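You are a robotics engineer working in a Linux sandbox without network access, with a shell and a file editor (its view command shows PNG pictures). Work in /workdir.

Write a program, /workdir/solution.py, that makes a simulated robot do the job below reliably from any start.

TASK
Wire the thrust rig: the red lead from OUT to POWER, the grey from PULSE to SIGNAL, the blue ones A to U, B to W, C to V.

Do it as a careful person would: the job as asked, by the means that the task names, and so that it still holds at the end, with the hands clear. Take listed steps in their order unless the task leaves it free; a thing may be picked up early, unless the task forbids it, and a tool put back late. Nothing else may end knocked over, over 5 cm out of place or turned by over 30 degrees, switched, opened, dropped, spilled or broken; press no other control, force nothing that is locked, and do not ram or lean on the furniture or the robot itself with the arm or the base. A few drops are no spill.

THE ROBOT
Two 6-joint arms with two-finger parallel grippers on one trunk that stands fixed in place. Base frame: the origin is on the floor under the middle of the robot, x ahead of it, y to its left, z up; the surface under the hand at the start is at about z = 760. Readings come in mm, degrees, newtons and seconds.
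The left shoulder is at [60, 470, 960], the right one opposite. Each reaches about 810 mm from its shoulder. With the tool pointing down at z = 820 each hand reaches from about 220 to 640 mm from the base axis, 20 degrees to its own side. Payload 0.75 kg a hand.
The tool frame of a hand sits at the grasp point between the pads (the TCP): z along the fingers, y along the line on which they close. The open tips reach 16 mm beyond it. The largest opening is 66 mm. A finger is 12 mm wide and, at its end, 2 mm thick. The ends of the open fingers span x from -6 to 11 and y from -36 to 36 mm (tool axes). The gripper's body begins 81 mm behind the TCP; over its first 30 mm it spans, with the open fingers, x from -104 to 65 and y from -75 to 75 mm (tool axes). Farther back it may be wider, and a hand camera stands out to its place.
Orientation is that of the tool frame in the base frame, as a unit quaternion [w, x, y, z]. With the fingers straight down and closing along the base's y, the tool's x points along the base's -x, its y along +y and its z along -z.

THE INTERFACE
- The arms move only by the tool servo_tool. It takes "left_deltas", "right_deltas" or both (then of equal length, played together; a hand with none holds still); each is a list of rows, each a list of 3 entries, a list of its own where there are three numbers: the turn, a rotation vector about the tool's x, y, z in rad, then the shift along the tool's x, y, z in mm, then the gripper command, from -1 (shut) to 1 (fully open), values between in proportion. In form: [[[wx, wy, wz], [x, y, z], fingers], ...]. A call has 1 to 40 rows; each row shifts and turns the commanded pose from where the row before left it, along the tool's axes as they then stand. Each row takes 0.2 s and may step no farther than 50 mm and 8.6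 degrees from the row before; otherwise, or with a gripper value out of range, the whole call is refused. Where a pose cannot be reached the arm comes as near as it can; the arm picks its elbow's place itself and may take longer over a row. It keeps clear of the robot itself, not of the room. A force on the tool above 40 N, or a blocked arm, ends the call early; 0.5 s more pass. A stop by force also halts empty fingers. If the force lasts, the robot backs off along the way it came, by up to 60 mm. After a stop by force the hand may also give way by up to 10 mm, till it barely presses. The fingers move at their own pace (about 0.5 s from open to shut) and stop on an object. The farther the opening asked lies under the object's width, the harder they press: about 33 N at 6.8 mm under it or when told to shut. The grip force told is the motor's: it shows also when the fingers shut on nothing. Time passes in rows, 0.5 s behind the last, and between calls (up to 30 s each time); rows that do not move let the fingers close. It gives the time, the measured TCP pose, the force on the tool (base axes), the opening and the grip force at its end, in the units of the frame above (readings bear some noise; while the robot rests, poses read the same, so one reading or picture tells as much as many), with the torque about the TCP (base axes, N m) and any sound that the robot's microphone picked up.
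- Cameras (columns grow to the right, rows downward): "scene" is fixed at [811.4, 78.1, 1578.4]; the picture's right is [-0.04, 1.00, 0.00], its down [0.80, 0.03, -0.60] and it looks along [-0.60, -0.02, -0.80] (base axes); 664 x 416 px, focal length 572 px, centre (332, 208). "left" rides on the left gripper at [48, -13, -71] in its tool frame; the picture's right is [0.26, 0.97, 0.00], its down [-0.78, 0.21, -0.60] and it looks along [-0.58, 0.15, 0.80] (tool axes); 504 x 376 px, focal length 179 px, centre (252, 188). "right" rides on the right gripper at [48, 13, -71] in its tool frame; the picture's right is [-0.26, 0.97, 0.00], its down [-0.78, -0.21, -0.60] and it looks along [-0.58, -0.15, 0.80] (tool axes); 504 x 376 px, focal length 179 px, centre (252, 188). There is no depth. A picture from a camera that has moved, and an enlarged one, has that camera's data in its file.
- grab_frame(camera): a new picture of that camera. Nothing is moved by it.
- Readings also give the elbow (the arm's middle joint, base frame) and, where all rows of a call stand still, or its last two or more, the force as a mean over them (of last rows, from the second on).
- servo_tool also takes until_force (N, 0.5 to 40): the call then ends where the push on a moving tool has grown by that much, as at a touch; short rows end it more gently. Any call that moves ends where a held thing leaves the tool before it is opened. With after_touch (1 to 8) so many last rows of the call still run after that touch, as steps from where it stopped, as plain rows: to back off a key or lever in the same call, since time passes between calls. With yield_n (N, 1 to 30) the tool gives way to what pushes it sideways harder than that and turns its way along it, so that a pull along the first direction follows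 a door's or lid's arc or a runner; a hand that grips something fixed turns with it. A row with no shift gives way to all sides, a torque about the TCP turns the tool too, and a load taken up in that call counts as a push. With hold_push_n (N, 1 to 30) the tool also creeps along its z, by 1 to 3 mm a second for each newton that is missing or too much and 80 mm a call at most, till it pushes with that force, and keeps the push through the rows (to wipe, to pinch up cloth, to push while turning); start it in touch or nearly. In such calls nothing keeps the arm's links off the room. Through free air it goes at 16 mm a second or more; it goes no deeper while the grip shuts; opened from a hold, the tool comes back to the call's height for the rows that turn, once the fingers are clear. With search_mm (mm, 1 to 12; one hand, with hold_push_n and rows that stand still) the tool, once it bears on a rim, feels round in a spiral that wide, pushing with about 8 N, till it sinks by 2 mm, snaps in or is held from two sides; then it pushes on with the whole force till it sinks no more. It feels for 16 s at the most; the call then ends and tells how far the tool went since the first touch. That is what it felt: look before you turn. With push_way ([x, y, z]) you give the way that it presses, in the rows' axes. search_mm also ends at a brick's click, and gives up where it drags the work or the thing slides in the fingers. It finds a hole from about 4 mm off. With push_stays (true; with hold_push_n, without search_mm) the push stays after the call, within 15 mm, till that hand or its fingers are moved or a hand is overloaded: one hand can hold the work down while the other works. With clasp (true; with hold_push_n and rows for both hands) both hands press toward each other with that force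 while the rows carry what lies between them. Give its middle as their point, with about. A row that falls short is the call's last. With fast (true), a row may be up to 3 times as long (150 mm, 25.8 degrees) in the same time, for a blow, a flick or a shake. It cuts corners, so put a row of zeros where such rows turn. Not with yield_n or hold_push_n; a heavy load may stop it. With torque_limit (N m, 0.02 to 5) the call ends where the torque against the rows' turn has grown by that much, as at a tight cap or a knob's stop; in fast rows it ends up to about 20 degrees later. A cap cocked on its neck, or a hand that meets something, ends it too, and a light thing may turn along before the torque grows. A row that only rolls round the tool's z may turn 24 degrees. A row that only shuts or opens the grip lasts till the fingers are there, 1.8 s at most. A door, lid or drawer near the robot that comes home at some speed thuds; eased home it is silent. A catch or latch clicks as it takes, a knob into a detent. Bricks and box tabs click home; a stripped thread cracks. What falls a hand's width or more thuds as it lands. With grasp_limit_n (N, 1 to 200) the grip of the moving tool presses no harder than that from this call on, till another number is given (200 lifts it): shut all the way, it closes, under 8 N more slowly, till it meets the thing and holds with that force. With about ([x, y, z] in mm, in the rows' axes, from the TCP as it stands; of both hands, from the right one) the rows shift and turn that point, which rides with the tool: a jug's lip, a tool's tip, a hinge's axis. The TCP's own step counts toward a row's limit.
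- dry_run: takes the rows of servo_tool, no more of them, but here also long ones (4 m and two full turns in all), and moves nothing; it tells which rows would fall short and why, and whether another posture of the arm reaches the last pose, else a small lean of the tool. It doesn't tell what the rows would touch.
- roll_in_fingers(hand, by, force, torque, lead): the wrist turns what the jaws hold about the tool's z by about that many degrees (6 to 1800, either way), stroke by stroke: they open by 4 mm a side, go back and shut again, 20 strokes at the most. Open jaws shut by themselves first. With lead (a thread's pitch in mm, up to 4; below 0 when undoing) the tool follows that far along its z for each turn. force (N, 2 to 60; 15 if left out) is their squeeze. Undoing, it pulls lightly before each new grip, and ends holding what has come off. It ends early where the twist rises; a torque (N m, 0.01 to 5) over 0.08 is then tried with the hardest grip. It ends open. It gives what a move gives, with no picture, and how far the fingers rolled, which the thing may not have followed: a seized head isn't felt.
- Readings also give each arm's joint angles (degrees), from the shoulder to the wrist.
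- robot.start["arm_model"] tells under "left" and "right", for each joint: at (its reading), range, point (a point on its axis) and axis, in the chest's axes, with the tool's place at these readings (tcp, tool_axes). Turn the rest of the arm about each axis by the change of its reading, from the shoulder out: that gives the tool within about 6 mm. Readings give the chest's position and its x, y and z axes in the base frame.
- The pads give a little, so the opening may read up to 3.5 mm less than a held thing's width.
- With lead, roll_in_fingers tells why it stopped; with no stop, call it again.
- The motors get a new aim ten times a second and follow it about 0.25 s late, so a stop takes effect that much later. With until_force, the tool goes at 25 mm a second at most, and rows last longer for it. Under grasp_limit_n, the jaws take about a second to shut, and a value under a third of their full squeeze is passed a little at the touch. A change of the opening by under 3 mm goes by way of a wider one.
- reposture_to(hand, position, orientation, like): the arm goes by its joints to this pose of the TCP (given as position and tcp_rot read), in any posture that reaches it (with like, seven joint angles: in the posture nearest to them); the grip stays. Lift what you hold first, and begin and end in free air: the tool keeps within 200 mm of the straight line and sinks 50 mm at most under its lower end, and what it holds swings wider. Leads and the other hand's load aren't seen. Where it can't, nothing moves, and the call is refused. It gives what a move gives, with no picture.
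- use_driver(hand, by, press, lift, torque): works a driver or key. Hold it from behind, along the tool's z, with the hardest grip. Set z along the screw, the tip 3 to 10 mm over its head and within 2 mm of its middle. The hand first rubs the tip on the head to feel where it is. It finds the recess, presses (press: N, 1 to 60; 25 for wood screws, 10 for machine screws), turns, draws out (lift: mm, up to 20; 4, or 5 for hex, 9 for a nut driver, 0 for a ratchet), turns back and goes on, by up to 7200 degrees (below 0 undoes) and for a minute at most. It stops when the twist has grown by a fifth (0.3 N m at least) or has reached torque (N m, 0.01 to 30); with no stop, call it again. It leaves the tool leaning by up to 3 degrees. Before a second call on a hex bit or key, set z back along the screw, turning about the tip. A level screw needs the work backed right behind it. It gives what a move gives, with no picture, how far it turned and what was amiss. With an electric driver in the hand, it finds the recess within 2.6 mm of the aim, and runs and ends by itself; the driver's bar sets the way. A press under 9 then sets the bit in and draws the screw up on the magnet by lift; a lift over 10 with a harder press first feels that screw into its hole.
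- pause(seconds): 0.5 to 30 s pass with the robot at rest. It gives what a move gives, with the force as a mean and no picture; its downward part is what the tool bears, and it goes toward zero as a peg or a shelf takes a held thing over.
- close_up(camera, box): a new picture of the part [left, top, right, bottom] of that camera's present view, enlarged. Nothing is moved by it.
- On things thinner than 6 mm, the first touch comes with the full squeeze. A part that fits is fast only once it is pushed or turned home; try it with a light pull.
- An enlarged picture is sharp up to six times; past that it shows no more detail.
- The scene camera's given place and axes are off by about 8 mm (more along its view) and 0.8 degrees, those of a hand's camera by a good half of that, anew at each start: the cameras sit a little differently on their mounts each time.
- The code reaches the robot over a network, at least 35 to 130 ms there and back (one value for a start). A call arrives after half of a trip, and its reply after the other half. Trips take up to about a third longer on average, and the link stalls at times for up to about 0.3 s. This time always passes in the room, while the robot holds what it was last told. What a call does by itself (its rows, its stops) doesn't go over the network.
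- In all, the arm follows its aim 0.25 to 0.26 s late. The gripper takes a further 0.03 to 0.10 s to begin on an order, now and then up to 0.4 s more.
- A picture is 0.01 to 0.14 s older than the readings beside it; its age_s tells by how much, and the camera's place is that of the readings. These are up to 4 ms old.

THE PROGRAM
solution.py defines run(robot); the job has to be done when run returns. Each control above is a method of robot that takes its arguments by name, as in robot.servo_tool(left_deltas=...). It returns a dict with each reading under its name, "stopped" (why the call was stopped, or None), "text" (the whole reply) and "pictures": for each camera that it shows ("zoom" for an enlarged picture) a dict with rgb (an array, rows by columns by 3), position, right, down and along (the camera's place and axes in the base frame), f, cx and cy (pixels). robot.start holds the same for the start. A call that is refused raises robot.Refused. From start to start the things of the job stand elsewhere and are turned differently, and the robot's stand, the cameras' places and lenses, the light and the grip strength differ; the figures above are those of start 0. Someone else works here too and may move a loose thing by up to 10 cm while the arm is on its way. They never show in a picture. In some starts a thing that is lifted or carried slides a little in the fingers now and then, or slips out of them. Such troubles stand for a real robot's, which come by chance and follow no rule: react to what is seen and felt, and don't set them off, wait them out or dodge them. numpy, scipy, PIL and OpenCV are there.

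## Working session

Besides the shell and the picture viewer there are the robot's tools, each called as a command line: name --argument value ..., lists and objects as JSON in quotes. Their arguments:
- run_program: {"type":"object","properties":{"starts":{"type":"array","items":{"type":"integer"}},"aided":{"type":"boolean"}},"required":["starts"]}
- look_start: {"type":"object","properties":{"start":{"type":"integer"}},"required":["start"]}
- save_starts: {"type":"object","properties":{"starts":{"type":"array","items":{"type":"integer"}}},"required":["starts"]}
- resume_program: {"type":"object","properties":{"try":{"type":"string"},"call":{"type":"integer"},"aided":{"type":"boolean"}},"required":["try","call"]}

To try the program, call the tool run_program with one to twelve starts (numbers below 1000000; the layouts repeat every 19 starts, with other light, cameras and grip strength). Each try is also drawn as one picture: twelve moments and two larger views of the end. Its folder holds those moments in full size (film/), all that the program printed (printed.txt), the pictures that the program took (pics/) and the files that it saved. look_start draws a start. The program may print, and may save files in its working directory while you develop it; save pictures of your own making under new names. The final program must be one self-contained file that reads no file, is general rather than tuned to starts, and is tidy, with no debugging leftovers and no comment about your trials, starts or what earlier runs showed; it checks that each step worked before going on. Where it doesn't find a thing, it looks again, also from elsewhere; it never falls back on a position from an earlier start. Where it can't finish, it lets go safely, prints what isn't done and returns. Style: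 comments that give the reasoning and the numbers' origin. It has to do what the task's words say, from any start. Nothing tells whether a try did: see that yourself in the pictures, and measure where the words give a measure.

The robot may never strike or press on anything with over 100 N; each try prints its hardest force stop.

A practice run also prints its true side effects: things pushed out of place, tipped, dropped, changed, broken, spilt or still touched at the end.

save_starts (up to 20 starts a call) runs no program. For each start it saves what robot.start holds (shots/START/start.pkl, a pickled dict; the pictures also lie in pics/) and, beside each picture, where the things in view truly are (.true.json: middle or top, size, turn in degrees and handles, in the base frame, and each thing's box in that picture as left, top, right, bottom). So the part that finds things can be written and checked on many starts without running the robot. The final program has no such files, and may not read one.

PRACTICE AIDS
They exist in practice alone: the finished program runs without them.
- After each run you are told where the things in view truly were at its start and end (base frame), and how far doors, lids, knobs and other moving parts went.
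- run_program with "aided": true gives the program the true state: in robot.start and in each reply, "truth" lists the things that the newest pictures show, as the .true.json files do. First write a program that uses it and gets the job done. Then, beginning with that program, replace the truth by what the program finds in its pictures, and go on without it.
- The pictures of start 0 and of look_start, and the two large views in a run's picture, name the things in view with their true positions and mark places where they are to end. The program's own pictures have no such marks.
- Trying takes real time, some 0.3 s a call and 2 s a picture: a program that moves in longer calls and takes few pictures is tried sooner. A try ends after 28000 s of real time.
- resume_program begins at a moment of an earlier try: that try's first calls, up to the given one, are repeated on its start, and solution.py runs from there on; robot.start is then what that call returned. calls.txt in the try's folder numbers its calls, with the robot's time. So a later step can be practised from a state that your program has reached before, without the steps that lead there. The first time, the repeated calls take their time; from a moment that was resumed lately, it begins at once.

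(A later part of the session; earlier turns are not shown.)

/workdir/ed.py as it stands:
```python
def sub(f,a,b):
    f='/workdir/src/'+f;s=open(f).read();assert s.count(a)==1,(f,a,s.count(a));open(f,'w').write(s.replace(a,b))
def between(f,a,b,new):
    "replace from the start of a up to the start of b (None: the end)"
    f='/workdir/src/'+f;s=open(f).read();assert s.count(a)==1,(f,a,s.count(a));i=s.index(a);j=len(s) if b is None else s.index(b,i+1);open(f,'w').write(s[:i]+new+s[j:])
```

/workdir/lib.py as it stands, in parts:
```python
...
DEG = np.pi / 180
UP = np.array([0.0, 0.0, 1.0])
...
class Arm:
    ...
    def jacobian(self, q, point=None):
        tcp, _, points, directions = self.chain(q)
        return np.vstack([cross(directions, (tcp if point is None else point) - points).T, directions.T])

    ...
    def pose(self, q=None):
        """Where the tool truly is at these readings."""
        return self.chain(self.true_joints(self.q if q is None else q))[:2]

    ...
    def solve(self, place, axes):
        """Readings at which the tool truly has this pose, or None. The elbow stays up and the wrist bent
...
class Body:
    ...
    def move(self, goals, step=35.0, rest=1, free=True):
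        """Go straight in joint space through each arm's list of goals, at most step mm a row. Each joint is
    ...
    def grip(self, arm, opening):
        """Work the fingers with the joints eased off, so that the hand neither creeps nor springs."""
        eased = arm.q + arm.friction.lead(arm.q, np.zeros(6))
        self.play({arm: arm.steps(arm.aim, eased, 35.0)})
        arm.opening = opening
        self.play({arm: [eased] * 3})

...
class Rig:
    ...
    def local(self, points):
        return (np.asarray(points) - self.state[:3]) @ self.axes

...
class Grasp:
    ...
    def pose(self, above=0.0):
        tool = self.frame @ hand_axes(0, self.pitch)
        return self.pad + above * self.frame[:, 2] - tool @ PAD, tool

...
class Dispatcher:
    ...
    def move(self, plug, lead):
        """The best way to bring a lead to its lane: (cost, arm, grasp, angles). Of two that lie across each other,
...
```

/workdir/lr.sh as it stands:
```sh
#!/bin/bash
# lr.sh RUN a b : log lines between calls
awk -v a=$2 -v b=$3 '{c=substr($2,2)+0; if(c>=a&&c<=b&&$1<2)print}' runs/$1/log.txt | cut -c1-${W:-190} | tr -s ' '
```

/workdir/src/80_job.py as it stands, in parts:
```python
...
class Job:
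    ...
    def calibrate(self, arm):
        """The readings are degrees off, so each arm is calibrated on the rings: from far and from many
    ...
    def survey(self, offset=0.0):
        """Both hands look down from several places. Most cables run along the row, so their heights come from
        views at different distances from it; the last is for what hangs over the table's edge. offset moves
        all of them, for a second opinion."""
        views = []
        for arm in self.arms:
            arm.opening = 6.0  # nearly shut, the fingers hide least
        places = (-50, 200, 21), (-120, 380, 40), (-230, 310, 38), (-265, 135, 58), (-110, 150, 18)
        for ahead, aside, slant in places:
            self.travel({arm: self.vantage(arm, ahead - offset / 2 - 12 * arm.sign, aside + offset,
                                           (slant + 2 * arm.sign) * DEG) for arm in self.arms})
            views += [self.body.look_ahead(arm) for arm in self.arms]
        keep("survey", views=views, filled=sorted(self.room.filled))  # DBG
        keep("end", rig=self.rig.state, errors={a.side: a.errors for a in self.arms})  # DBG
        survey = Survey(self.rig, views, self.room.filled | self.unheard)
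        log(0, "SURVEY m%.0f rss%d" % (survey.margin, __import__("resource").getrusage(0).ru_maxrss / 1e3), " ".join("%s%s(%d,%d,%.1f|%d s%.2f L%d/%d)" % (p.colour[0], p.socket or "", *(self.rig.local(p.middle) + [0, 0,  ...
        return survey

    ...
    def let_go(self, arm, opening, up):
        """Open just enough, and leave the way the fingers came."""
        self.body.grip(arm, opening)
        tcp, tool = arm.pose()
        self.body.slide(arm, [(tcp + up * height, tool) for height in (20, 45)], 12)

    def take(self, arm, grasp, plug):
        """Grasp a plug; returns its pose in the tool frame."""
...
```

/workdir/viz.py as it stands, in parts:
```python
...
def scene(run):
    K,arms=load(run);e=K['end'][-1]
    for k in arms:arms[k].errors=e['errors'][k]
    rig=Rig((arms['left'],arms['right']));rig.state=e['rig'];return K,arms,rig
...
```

View /workdir/v/m.png

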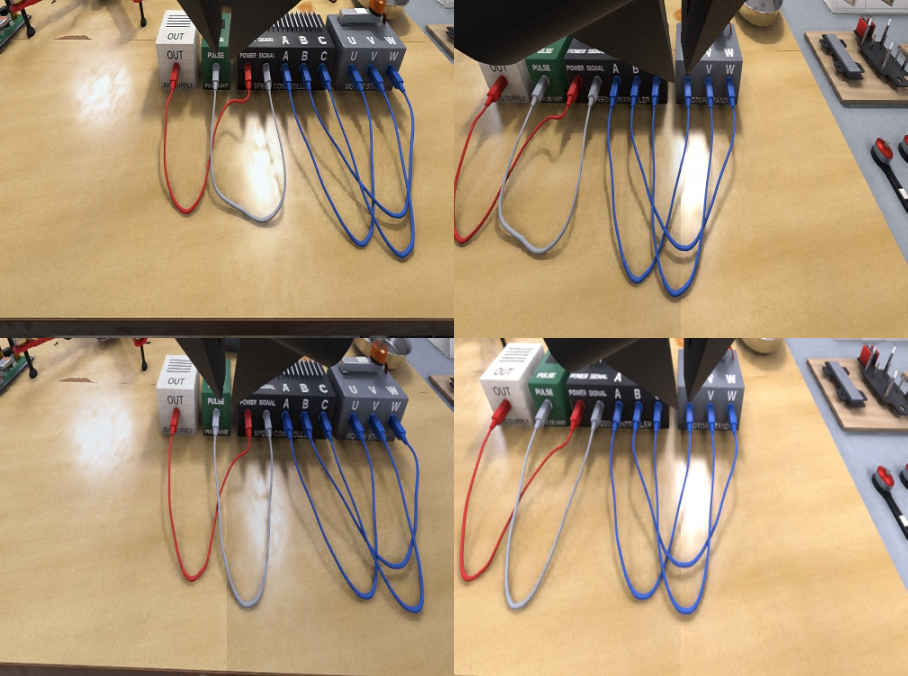

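```bash
cd /workdir && cat src/75_order.py; python3 - <<'E'
from viz import *
K,arms,rig=scene('runs/032_start249')
print(np.round(arms['right'].limits/DEG).T)
for r in K['raw']:
    if 125<=r['call']<=132:print(r['call'],np.round(r['right'][6:12]/DEG,1),np.round(rig.local(arms['right'].pose(r['right'][6:12])[0])))
E
```

```text
# ---------------------------------------------------------------------------------------------------
# Keeping the leads apart
# ---------------------------------------------------------------------------------------------------

# A wired lead's loop covers the table in front of its sockets, and a loose lead under it would tangle with
# it. So each lead waits beside the loops that come before it, in a lane from which it goes in untwisted:
# the middle between its plugs (rig frame) and whether their pins point left (1) or right (-1).
LANES = dict(zip(LEADS, ((-75, 190, 1), (-122, 330, -1), (-115, -45, 1), (-138, -272, 1), (-138, -314, 1))))
SIDING = (-53, -296, 1)  # the last two lanes overlap, so the last lead waits behind them till it is due

# A lead keeps the shape of a hairpin, 40 mm wide and 165 mm from its bend to the plugs' middles, 190 mm to
# the pins' tips. Held at the bend it is towed like a trailer. Where it would have to go plugs first or across
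# another lead, it is lifted instead, along an arc round the tips so that they hardly slide: (mm back from the
# plugs' middles, mm over the table). At the top it hangs clear of the plugs that are in.
HAIRPIN = 165.0
ARC = ((0, 250), (25, 195), (75, 155), (130, 100), (160, 45), (167, 3))
TOW_HEIGHT = 17.0  # over a lying plug
NEAREST = 255.0  # x at which a hand on the table still clears the robot's shoulder


def ends(plug):
    return [plug] if plug.mate is None else [plug, plug.mate]


def footprint(plug):
    """Points all along a plug's lead, as seen from above."""
    return np.vstack([plug.cable] + [np.linspace(end.tail, end.tip, 9) for end in ends(plug)])[:, :2]


def gap(points, others):
    return cKDTree(points).query(others)[0].min()


class Dispatcher:
    """Decides which loose lead goes to which sockets, which end first, and which has to be laid aside."""

    def __init__(self, planner, leads, laid):
        self.planner, self.rig, self.laid = planner, planner.rig, laid
        plugs = planner.survey.plugs
        self.waiting = [lead for lead in leads if not planner.room.filled & set(lead)]
        self.lanes = {**LANES, LEADS[-1]: SIDING} if LEADS[-2] in self.waiting else LANES
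        self.loose = [plug for k, plug in enumerate(plugs)
                      if plug.mate not in plugs[:k] and not any(end.socket for end in ends(plug))]
        self.first_end = functools.lru_cache(None)(self.first_end)
        self.roles = {}
        for colour in COLOURS:
            leads = [lead for lead in self.waiting if SOCKETS[lead[0]][0] == colour]
            found = [plug for plug in self.loose if plug.colour == colour]
            found += [None] * (len(leads) - len(found))
            cast = min(itertools.permutations(found, len(leads)), key=lambda cast: sum(map(self.effort, cast, leads)))
            self.roles.update({lead: plug for lead, plug in zip(leads, cast) if plug is not None})

    def in_lane(self, lead, back, across=0.0, up=0.0):
        x, y, way = self.lanes[lead]
        return self.rig.world([x + across, y - way * back, up - SOCKET_HEIGHT])

    def off_lane(self, plug, lead):
        """How far a lead is from a lane; sideways counts double, as towing mends that only slowly."""
        return np.linalg.norm((footprint(plug).mean(0) - self.in_lane(lead, 75)[:2]) * [2, 1])

    def effort(self, plug, lead):
        return 0 if plug is None else self.off_lane(plug, lead) ** 2

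    def strain(self, plug, name, lead):
        """The cost of putting this end in first, while its mate stays where it lies."""
        mate, side = plug.mate, -1 if name == lead[0] else 1
        # Pulling a plug forwards turns the hairpin round: the mate swings outwards by up to 50 mm, which must
        # bring it neither over the table's edge nor against the boxes.
        forwards = (self.rig.socket(name) - plug.middle)[1] * plug.axes[1, 0]
        lies, y, _ = self.rig.local(mate.middle)
        in_front = ramp((plug.middle - mate.middle)[0], -10, 10)
        x = lies + (1 - 2 * in_front) * 50 * ramp(forwards, 30, 120)
        thrown = (in_front * (0.3 * ramp(x, -80, -150) + 1.7 * ramp(x, -160, -195))
                  + 1.5 * ramp(x, -25, 0) * ramp(y, -345, -305))
        # The mate must not have to cross the first half of the cable, which would twist the two together: it
        # has to lie towards its own socket already, or be free to pass in front of the first one's bulge.
        crosses = ramp(side * (y - SOCKETS[name][1]), 60, 20)
        if side * mate.axes[1, 0] > 0.3:
            crosses = min(crosses, ramp(max(x, lies), -125, -100))
        # The cable has to span the distance and bend out of the boot, with a radius of 25 mm.
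        chord = mate.middle - self.rig.world([-BODY_LENGTH - BOOT_LENGTH, SOCKETS[name][1], 0])
        bend = np.arccos(unit(chord) @ -self.rig.axes[:, 0])
        dragged = ramp(np.linalg.norm(chord) + 25 * (bend - np.sin(bend)) - CABLE_LENGTH, 20, 90)
        # Going far backwards, the plug would push its cable into a curl.
        curled = ramp(forwards, -110, -200)
        return 5 * (thrown + crosses + dragged + curled + ((turning(plug) > 0) != (name == lead[0])))

    def first_end(self, plug, lead):
        """The best way to begin a lead: (cost for both ends, plug, socket)."""
        if plug.mate is None:
            return 20, plug, lead[0]
        best = np.inf, None, None
        options = [(self.strain(end, name, lead), end, name) for end in ends(plug) for name in lead]
        for strain, end, name in sorted(options, key=lambda option: option[0]):
            if strain < best[0]:
                # An end that cannot be taken as it lies can be moved first, which bounds its cost.
                first, second = self.planner.direct(end, name), self.planner.direct(end.mate, lead[name == lead[0]])
                cost = strain + min(first[0], 6) + 0.7 * min(second[0], 8)
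                if cost < best[0]:
                    best = cost, end, name
        return best

    def covered(self, plug, lead):
        """Whether the loop of an earlier lead that is still to be wired would come to lie on this one."""
        middles, cable = self.rig.local([end.middle for end in ends(plug)]), self.rig.local(plug.cable)
        for left, right in self.waiting[:self.waiting.index(lead)]:
            centre, half = (SOCKETS[left][1] + SOCKETS[right][1]) / 2, (SOCKETS[left][1] - SOCKETS[right][1]) / 2
            if np.abs(middles[:, 1] - centre).min() < half + 28 or np.abs(cable[:, 1] - centre).min() < half:
                return True
        return False

    def swept(self, plug, lead):
        """Whether an earlier lead would hook this one's plugs when its bend swings from its lane to the front."""
        for x, y, way in (self.lanes[earlier] for earlier in self.waiting[:self.waiting.index(lead)]):
            for ahead, aside, _ in self.rig.local([end.tip for end in ends(plug)]) - [x, y, 0]:
                if ahead < 20 and way * aside < 0 and np.hypot(ahead, aside) < HAIRPIN + 20:
                    return True
        return False

    def ready(self, plug, lead):
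        """Whether a loose lead can stay as it lies. One that will not lie better is given up on."""
        laid = self.laid[self.lanes[lead]]
        if self.covered(plug, lead):
            return laid >= 3
        if self.swept(plug, lead):
            return laid >= 1
        return lead != self.waiting[0] or laid >= 2 or self.first_end(plug, lead)[0] < 3.5 + 4 * laid

    def touched(self, plug):
        return [other for other in self.loose if other is not plug and gap(footprint(plug), footprint(other)) < 7]

    def blocking(self, lead):
        """The other leads that lie in this one's lane."""
        lane = [self.in_lane(lead, back, across)[:2] for back in range(-25, 170, 10) for across in (-30, 0, 30)]
        return [other for other, plug in self.roles.items() if other != lead and gap(lane, footprint(plug)) < 16]

    def next_to_move(self):
        """The lead that is best moved to its lane now, as (lead, arm, grasp, angles on the way), or None."""
        due = [lead for lead, plug in self.roles.items() if not self.ready(plug, lead)]
        due += [other for other in self.roles if other not in due and not self.laid[self.lanes[other]]
                and any(other in self.blocking(lead) for lead in due)]
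        best, choice = 22.0, None
        crowds = [(3 + self.lanes[lead][2]) * len(set(self.blocking(lead)) & set(due))
                  + len(self.touched(self.roles[lead])) / 2 for lead in due]
        for crowd, lead in sorted(zip(crowds, due)):
            if crowd < best:
                cost, *way = self.move(self.roles[lead], lead)
                if crowd + cost < best and (cost < 8 or lead != self.waiting[0]):
                    best, choice = crowd + cost, (lead, *way)
        log(0, "DUE", " ".join("%s(%d,%d)" % (l[0], *self.rig.local(self.roles[l].middle)[:2]) for l in due), best) if due else None  # DBG
        return choice

    def tow_line(self, plugs, bend, lead):
        """Where to tow a lead's bend so that its plugs come to their lane, and the way it then points."""
        x, y, way = self.lanes[lead]
        now = self.rig.local(plugs)
        travel = max(way * (now[1] - y), 35)
        end_y = max(now[1] - way * (travel + HAIRPIN), TABLE_RIGHT + 12)
        end_x = np.clip(x + HAIRPIN * np.clip((x - now[0]) / travel, -0.35, 0.35),
                        TABLE_FRONT + 25, -45 if end_y > -330 else -10)
        end = self.rig.world([end_x, end_y, -SOCKET_HEIGHT])
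        # A trailer swings in behind its hitch along a tractrix.
        course, trailer = (np.arctan2(line[1], line[0]) for line in (bend - end, plugs - bend))
        left_over = np.exp(-np.linalg.norm(bend - end) / HAIRPIN)
        return end, course + 2 * np.arctan(np.tan((trailer - course) / 2) * left_over)

    def raked(self, plug, lead):
        """The leads that this one crosses and that its plugs would rake along if it were towed: for each, how
        much higher this one lies at the crossing. That is seen to about 1.5 mm."""
        shift = self.in_lane(lead, 0) - np.mean([end.middle for end in ends(plug)], 0)
        tracks = np.vstack([np.linspace(end.middle, end.middle + shift, 50) for end in ends(plug)])[:, :2]
        for other in self.touched(plug):
            apart, nearest = cKDTree(other.cable[:, :2]).query(plug.cable[:, :2])
            if apart.min() < 8 and gap(tracks, footprint(other)) < 5:
                yield (plug.cable - other.cable[nearest])[apart < 8, 2].mean()

    def move(self, plug, lead):
        """The best way to bring a lead to its lane: (cost, arm, grasp, angles). Of two that lie across each other,
        the upper one is lifted off if it can be; dragging the lower one out counts as a fault."""
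        heights = list(self.raked(plug, lead))
        cost, *way = self.by_the_bend(plug, lead, may_tow=True)
        options = [(cost + 3 * len(heights), *way)]
        if heights and min(heights) > -1.5:
            options.append(self.by_the_bend(plug, lead, may_tow=False))
        return min(options, key=lambda option: option[0])

    def by_the_bend(self, plug, lead, may_tow):
        """As move. A lead that is lifted off its middle hangs askew and comes down twisted, so that costs more."""
        best, rig, way = (np.inf, None, None, None), self.rig, self.lanes[lead][2]
        plugs = np.mean([end.middle for end in ends(plug)], 0)
        plug = max(ends(plug), key=lambda end: len(end.cable))
        length = path_lengths(plug.cable)[-1]
        half = length / 2 if plug.traced else CABLE_LENGTH / 2
        before, bend, after = resample(plug.cable, half + np.array([-50, 0, 50]))
        inwards = before + after - 2 * bend if length > half + 35 else plugs - bend
        heading = np.arctan2(inwards[1], inwards[0])
        towed = may_tow and way * (plugs - bend)[1] > 20 and way * (rig.local(plugs)[1] - self.lanes[lead][1]) > -40
        end, final = self.tow_line(plugs, bend, lead) if towed else (None, rig.yaw + way * np.pi / 2)
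        swing = wrap(final - heading)

        def stations(grasp):
            level = along_frame(grasp.frame[:, 0], 0) @ hand_axes(0, grasp.pitch)
            spin, beside = turn(UP * swing), (grasp.pad - bend) * [1, 1, 0]
            if towed:
                raised, goal = grasp.pad + TOW_HEIGHT * grasp.frame[:, 2], end + spin @ beside
                goal[0] = max(goal[0], NEAREST)
                # Sideways sooner than along, which also gets the hand away from the boxes.
                line = goal + UP * TOW_HEIGHT - raised
                return [(raised, grasp.pose()[1])] + [
                    (raised + line * [part ** 0.5, part, part], turn(UP * swing * part) @ level)
                    for part in (0.2, 0.45, 0.7, 1)] + [(goal + UP * 3, spin @ level)]
            rise = [(np.r_[(plugs + (grasp.pad - plugs) * back / HAIRPIN)[:2], rig.table + up], level)
                    for back, up in ARC[3::-1] if rig.table + up > grasp.pad[2] + HOVER]
            return [(grasp.pad + HOVER * grasp.frame[:, 2], grasp.pose()[1])] + rise + [
                (self.in_lane(lead, back, 0, up) + spin @ beside * back / HAIRPIN, spin @ level) for back, up in ARC]

        for offset in (0, 10, -10, 22, -22, 36, -36, 55, -55, 80, -80):
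            lopsided = abs(offset) / (18 if towed else 6)
            if lopsided > best[0] or not 10 < half + offset <= length - 8:
                continue
            for grasp, arm in itertools.product(self.planner.on_cable(plug, half + offset)[:6], rig.arms):
                cost = grasp.cost + lopsided
                path = [grasp.joints(arm) if cost < best[0] else None]
                for pad, tool in stations(grasp):
                    if path[-1] is not None:
                        q, stretch = self.reach_out(arm, pad, tool)
                        path.append(q)
                        cost += stretch
                if path[-1] is not None:
                    twist = np.sort(np.abs(np.diff(np.array(path)[:, 5])))
                    if twist[-1 if towed else -2] < np.pi / 2 and cost + 0.15 * twist[-1] < best[0]:
                        best = cost + 0.15 * twist[-1], arm, grasp, path[1:]
        return best

    def reach_out(self, arm, pad, tool):
        """Angles that bring the fingertips to a point, and at what cost. High up, where the arm's reach is
        less, the hand may lean outwards and stop short."""
        out = unit((pad - arm.points[1]) * [1, 1, 0])
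        for lean, short in ((0, 0), (12, 0), (24, 0), (30, 30), (30, 70), (30, 120), (30, 170)):
            axes = turn(cross(out, UP) * lean * DEG) @ tool
            tcp = pad - short * out - axes @ PAD
            q = arm.solve(tcp, axes) if 3 * lean + short <= pad[2] - self.rig.table + 20 else None
            if q is not None and self.planner.room.clearance(tcp, axes, 4) > 2:
                return q, lean / 200 + short / 200
        return None, 0
[[-175. -104.    2. -175. -105. -175.]
 [ 175.   70.  178.  175.  126.  175.]]
125 [  45.7   23.1  119.3   -3.    37.4 -127.4] [-156. -211.  -18.]
126 [  35.2   -5.5  105.7   -2.3   79.8 -140.8] [-141. -277.  217.]
127 [   6.8    4.3  137.1   -1.9   38.2 -169.1] [-142. -431.   27.]
128 [   5.3   12.9  138.    -1.9   29.3 -171.6] [-140. -438.  -16.]
129 [   5.3   12.9  138.    -1.9   29.4 -171.5] [-141. -438.  -16.]
130 [   5.3   12.9  138.    -1.7   29.4 -171.6] [-141. -438.  -16.]
131 [29.  31.4 65.5  5.1 98.4 13.6] [ -23. -224.  164.]
```

```bash
cd /workdir && python3 sv.py y=60,-490 032_start249 119 155 227 264 300 337
```

```text
(no output)
```

View /workdir/v/m.png

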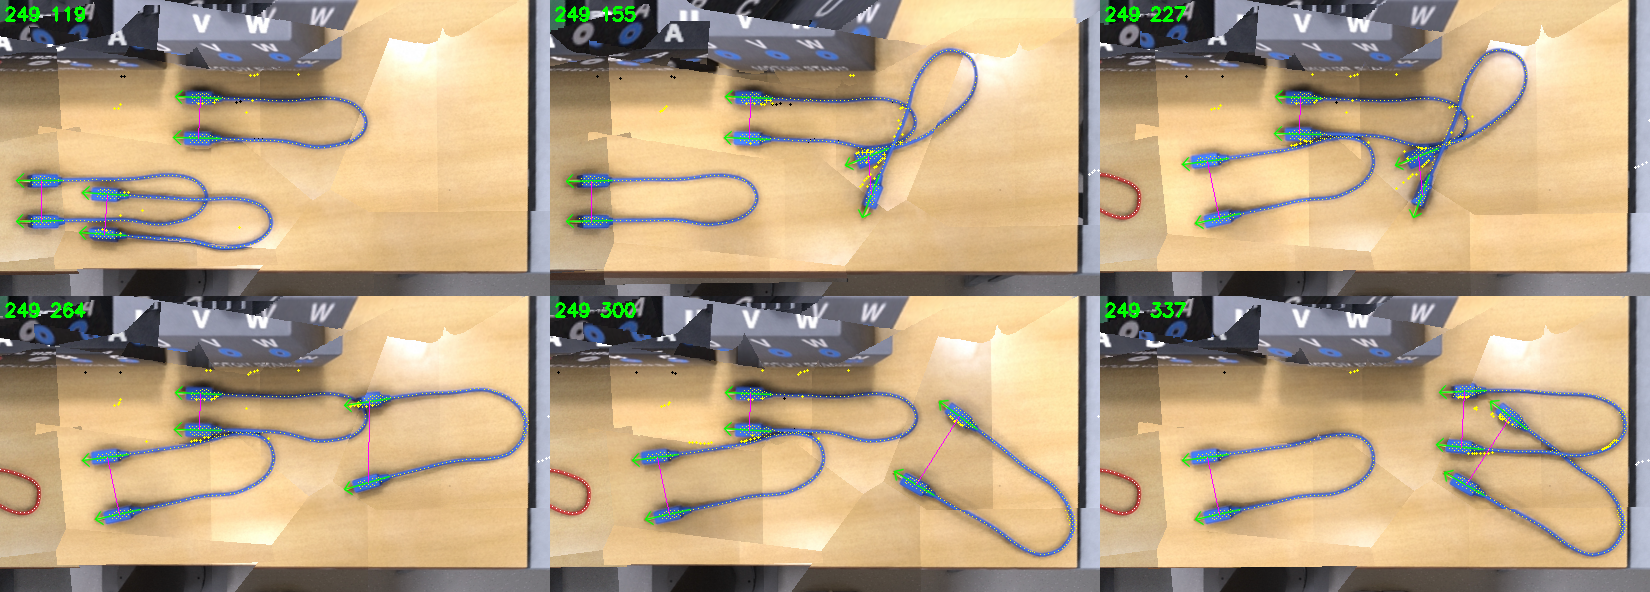

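```bash
cd /workdir && python3 - <<'E'
from ed import *
between('80_job.py','    def let_go(self, arm, opening, up):','    def take(self, arm, grasp, plug):','''    def let_go(self, arm, opening, up):
        """Open just enough, and leave the way the fingers came."""
        self.body.grip(arm, opening)
        tcp, tool = arm.pose()
        path = [arm.solve(tcp + up * height, tool) for height in (20, 45)]
        if any(q is None or np.abs(q - arm.q).max() > 60 * DEG for q in path):  # the wrist is at its limit, so it stays
            path = arm.q + np.r_[np.linalg.solve(arm.jacobian(arm.q)[:3, :3], 45 * up), 0, 0, 0]
        self.body.move({arm: path}, 12)

''')
E
python3 build.py dbg; python3 - <<'E'
from viz import *
K,arms,rig=scene('runs/032_start249');a=arms['right']
q=[r for r in K['raw'] if r['call']==130][0]['right'][6:12]
p=q+np.r_[np.linalg.solve(a.jacobian(q)[:3,:3],45*UP),0,0,0];print(a.pose(p)[0]-a.pose(q)[0],p/DEG)
E
python3 ms.py | grep 032_ | cut -c1-250; W=200 ./lr.sh 032_start245 379 492 | grep "^0" | cut -c1-250; python3 sv.py y=420,-20 032_start245 379 417 456 491 032_start243 415 450 032_start242 493 531
```

```text
[-3.85 -0.27 41.84] [   5.28    0.74  142.82   -1.67   29.42 -171.6 ]
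032_start229 365 SIGNAL tip-2 OK p-0.1,-0.4 b0.9,-1.0 x-0.5 w-1.1 | p0.2,-0.5 b0.9,-0.9 x3.2 in6.5,-0.1,0.0
032_start240 362 SIGNAL tip-3 OK p- b0.5,0.2 x0.5 w-0.4 | p- b0.8,-2.6 x0.4 w0.2 | p- b-1.3,2.8 x2.5 w2.9 in4.3,-0.7,-0.0
032_start245 542 U tip-2 OK p-0.1,0.0 b-0.3,-0.7 x0.5 w0.1 | p-0.0,-0.2 b-0.1,0.3 x2.4 w4.3 in5.6,-0.1,1.2
032_start245 607 A tip-1 OK p-0.3,0.3 b-0.5,-0.6 x0.1 w2.0 in2.9,0.3,0.8 | p-0.2,0.1 b-0.5,0.4 x3.6 in6.3,0.5,1.0
0 [379 462s] SURVEY m116 rss361 rOUT(-13,245,36.1|1 s0.73 L308/40) rPOWER(-13,84,36.2|-1 s0.65 L308/40) gSIGNAL(-12,42,37.2|-1 s0.59 L313/37) g(-86,261,6.5|65 s0.65 L313/37) b(-32,-26,6.5|89 s0.77 L31
0 [379 462s] HARD PULSE [-86. 261.75 -28.5 ] 5.87 2.54 4.37 [-84.52 264.92 -30.5 ] [-78.23 203.02 -29.5 ] [-145.9 157.44 -35.5 ] [-70.67 104.07 -31. ]
0 [386 486s] width 11.90
0 [417 511s] SURVEY m117 rss363 rOUT(-12,244,34.9|4 s0.75 L308/46) rPOWER(-13,84,36.0|-1 s0.68 L308/46) gSIGNAL(-12,42,36.8|-1 s0.60 L313/30) g(-97,220,6.5|63 s0.60 L313/30) b(-32,-26,6.5|89 s0.72 L31
0 [417 511s] PUSH OUT 0.21 left 7
0 [424 528s] width 12.10
0 [456 551s] SURVEY m118 rss365 rOUT(-12,245,35.5|0 s0.73 L308/48) rPOWER(-13,84,36.2|-1 s0.67 L308/48) gSIGNAL(-13,42,36.9|-1 s0.64 L313/33) g(-97,220,6.5|65 s0.59 L313/33) b(-31,-26,6.5|89 s0.74 L31
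0 [456 551s] HARD PULSE [-97.62 220.28 -28.5 ] 6.48 4.94 3.28 [-96.26 223.5 -27.82] [-97.03 181.86 -26.82] [-117.39 178.68 -35.5 ] [-61.25 157.79 -31. ]
0 [462 573s] cable width 1.90
0 [491 595s] SURVEY m120 rss367 rOUT(-12,244,35.6|1 s0.69 L307/53) rPOWER(-13,84,36.2|0 s0.67 L307/53) gSIGNAL(-13,41,37.0|-1 s0.63 L312/26) g(-38,194,6.5|47 s0.75 L312/26) b(-31,-26,6.5|89 s0.72 L311
0 [491 595s] PLUG PULSE [-38.26 194.58] cost 0.51 left pitch 20 open 20 pad [-13. -2.] lean 0 roll 0
```

View /workdir/v/m.png

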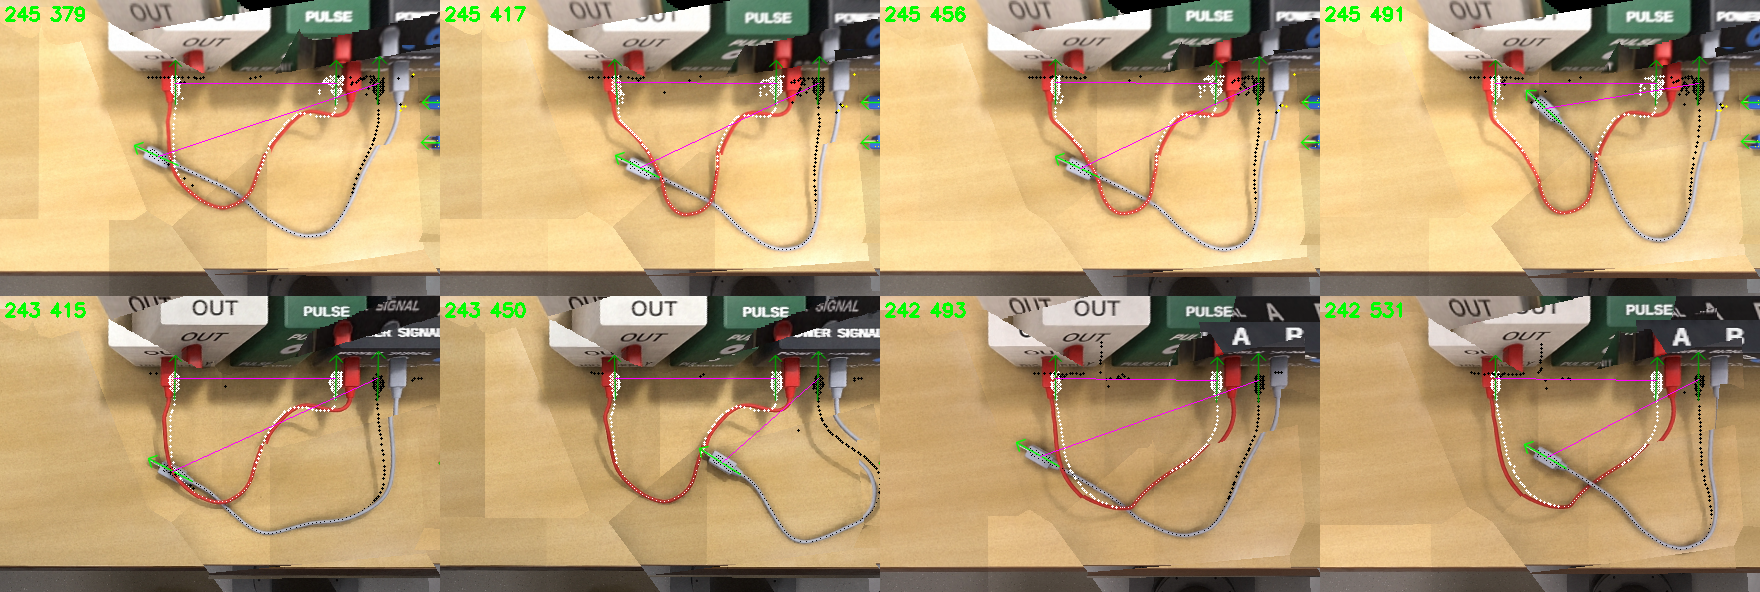

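```bash
cd /workdir && python3 - <<'E'
from ed import *
sub('80_job.py','''        for arm in self.arms:
            self.calibrate(arm)
''','''        for arm in self.arms:
            try:
                self.calibrate(arm)
            except Stopped:  # what it has seen so far is kept, so the second round is planned more exactly
                self.calibrate(arm)
''')
E
python3 build.py final; python3 chk.py; cp solution.py bak/solution_033.py; python3 build.py dbg; cp -r src bak/src_033
```

```text
unused []
lines 2285 longest 120
```

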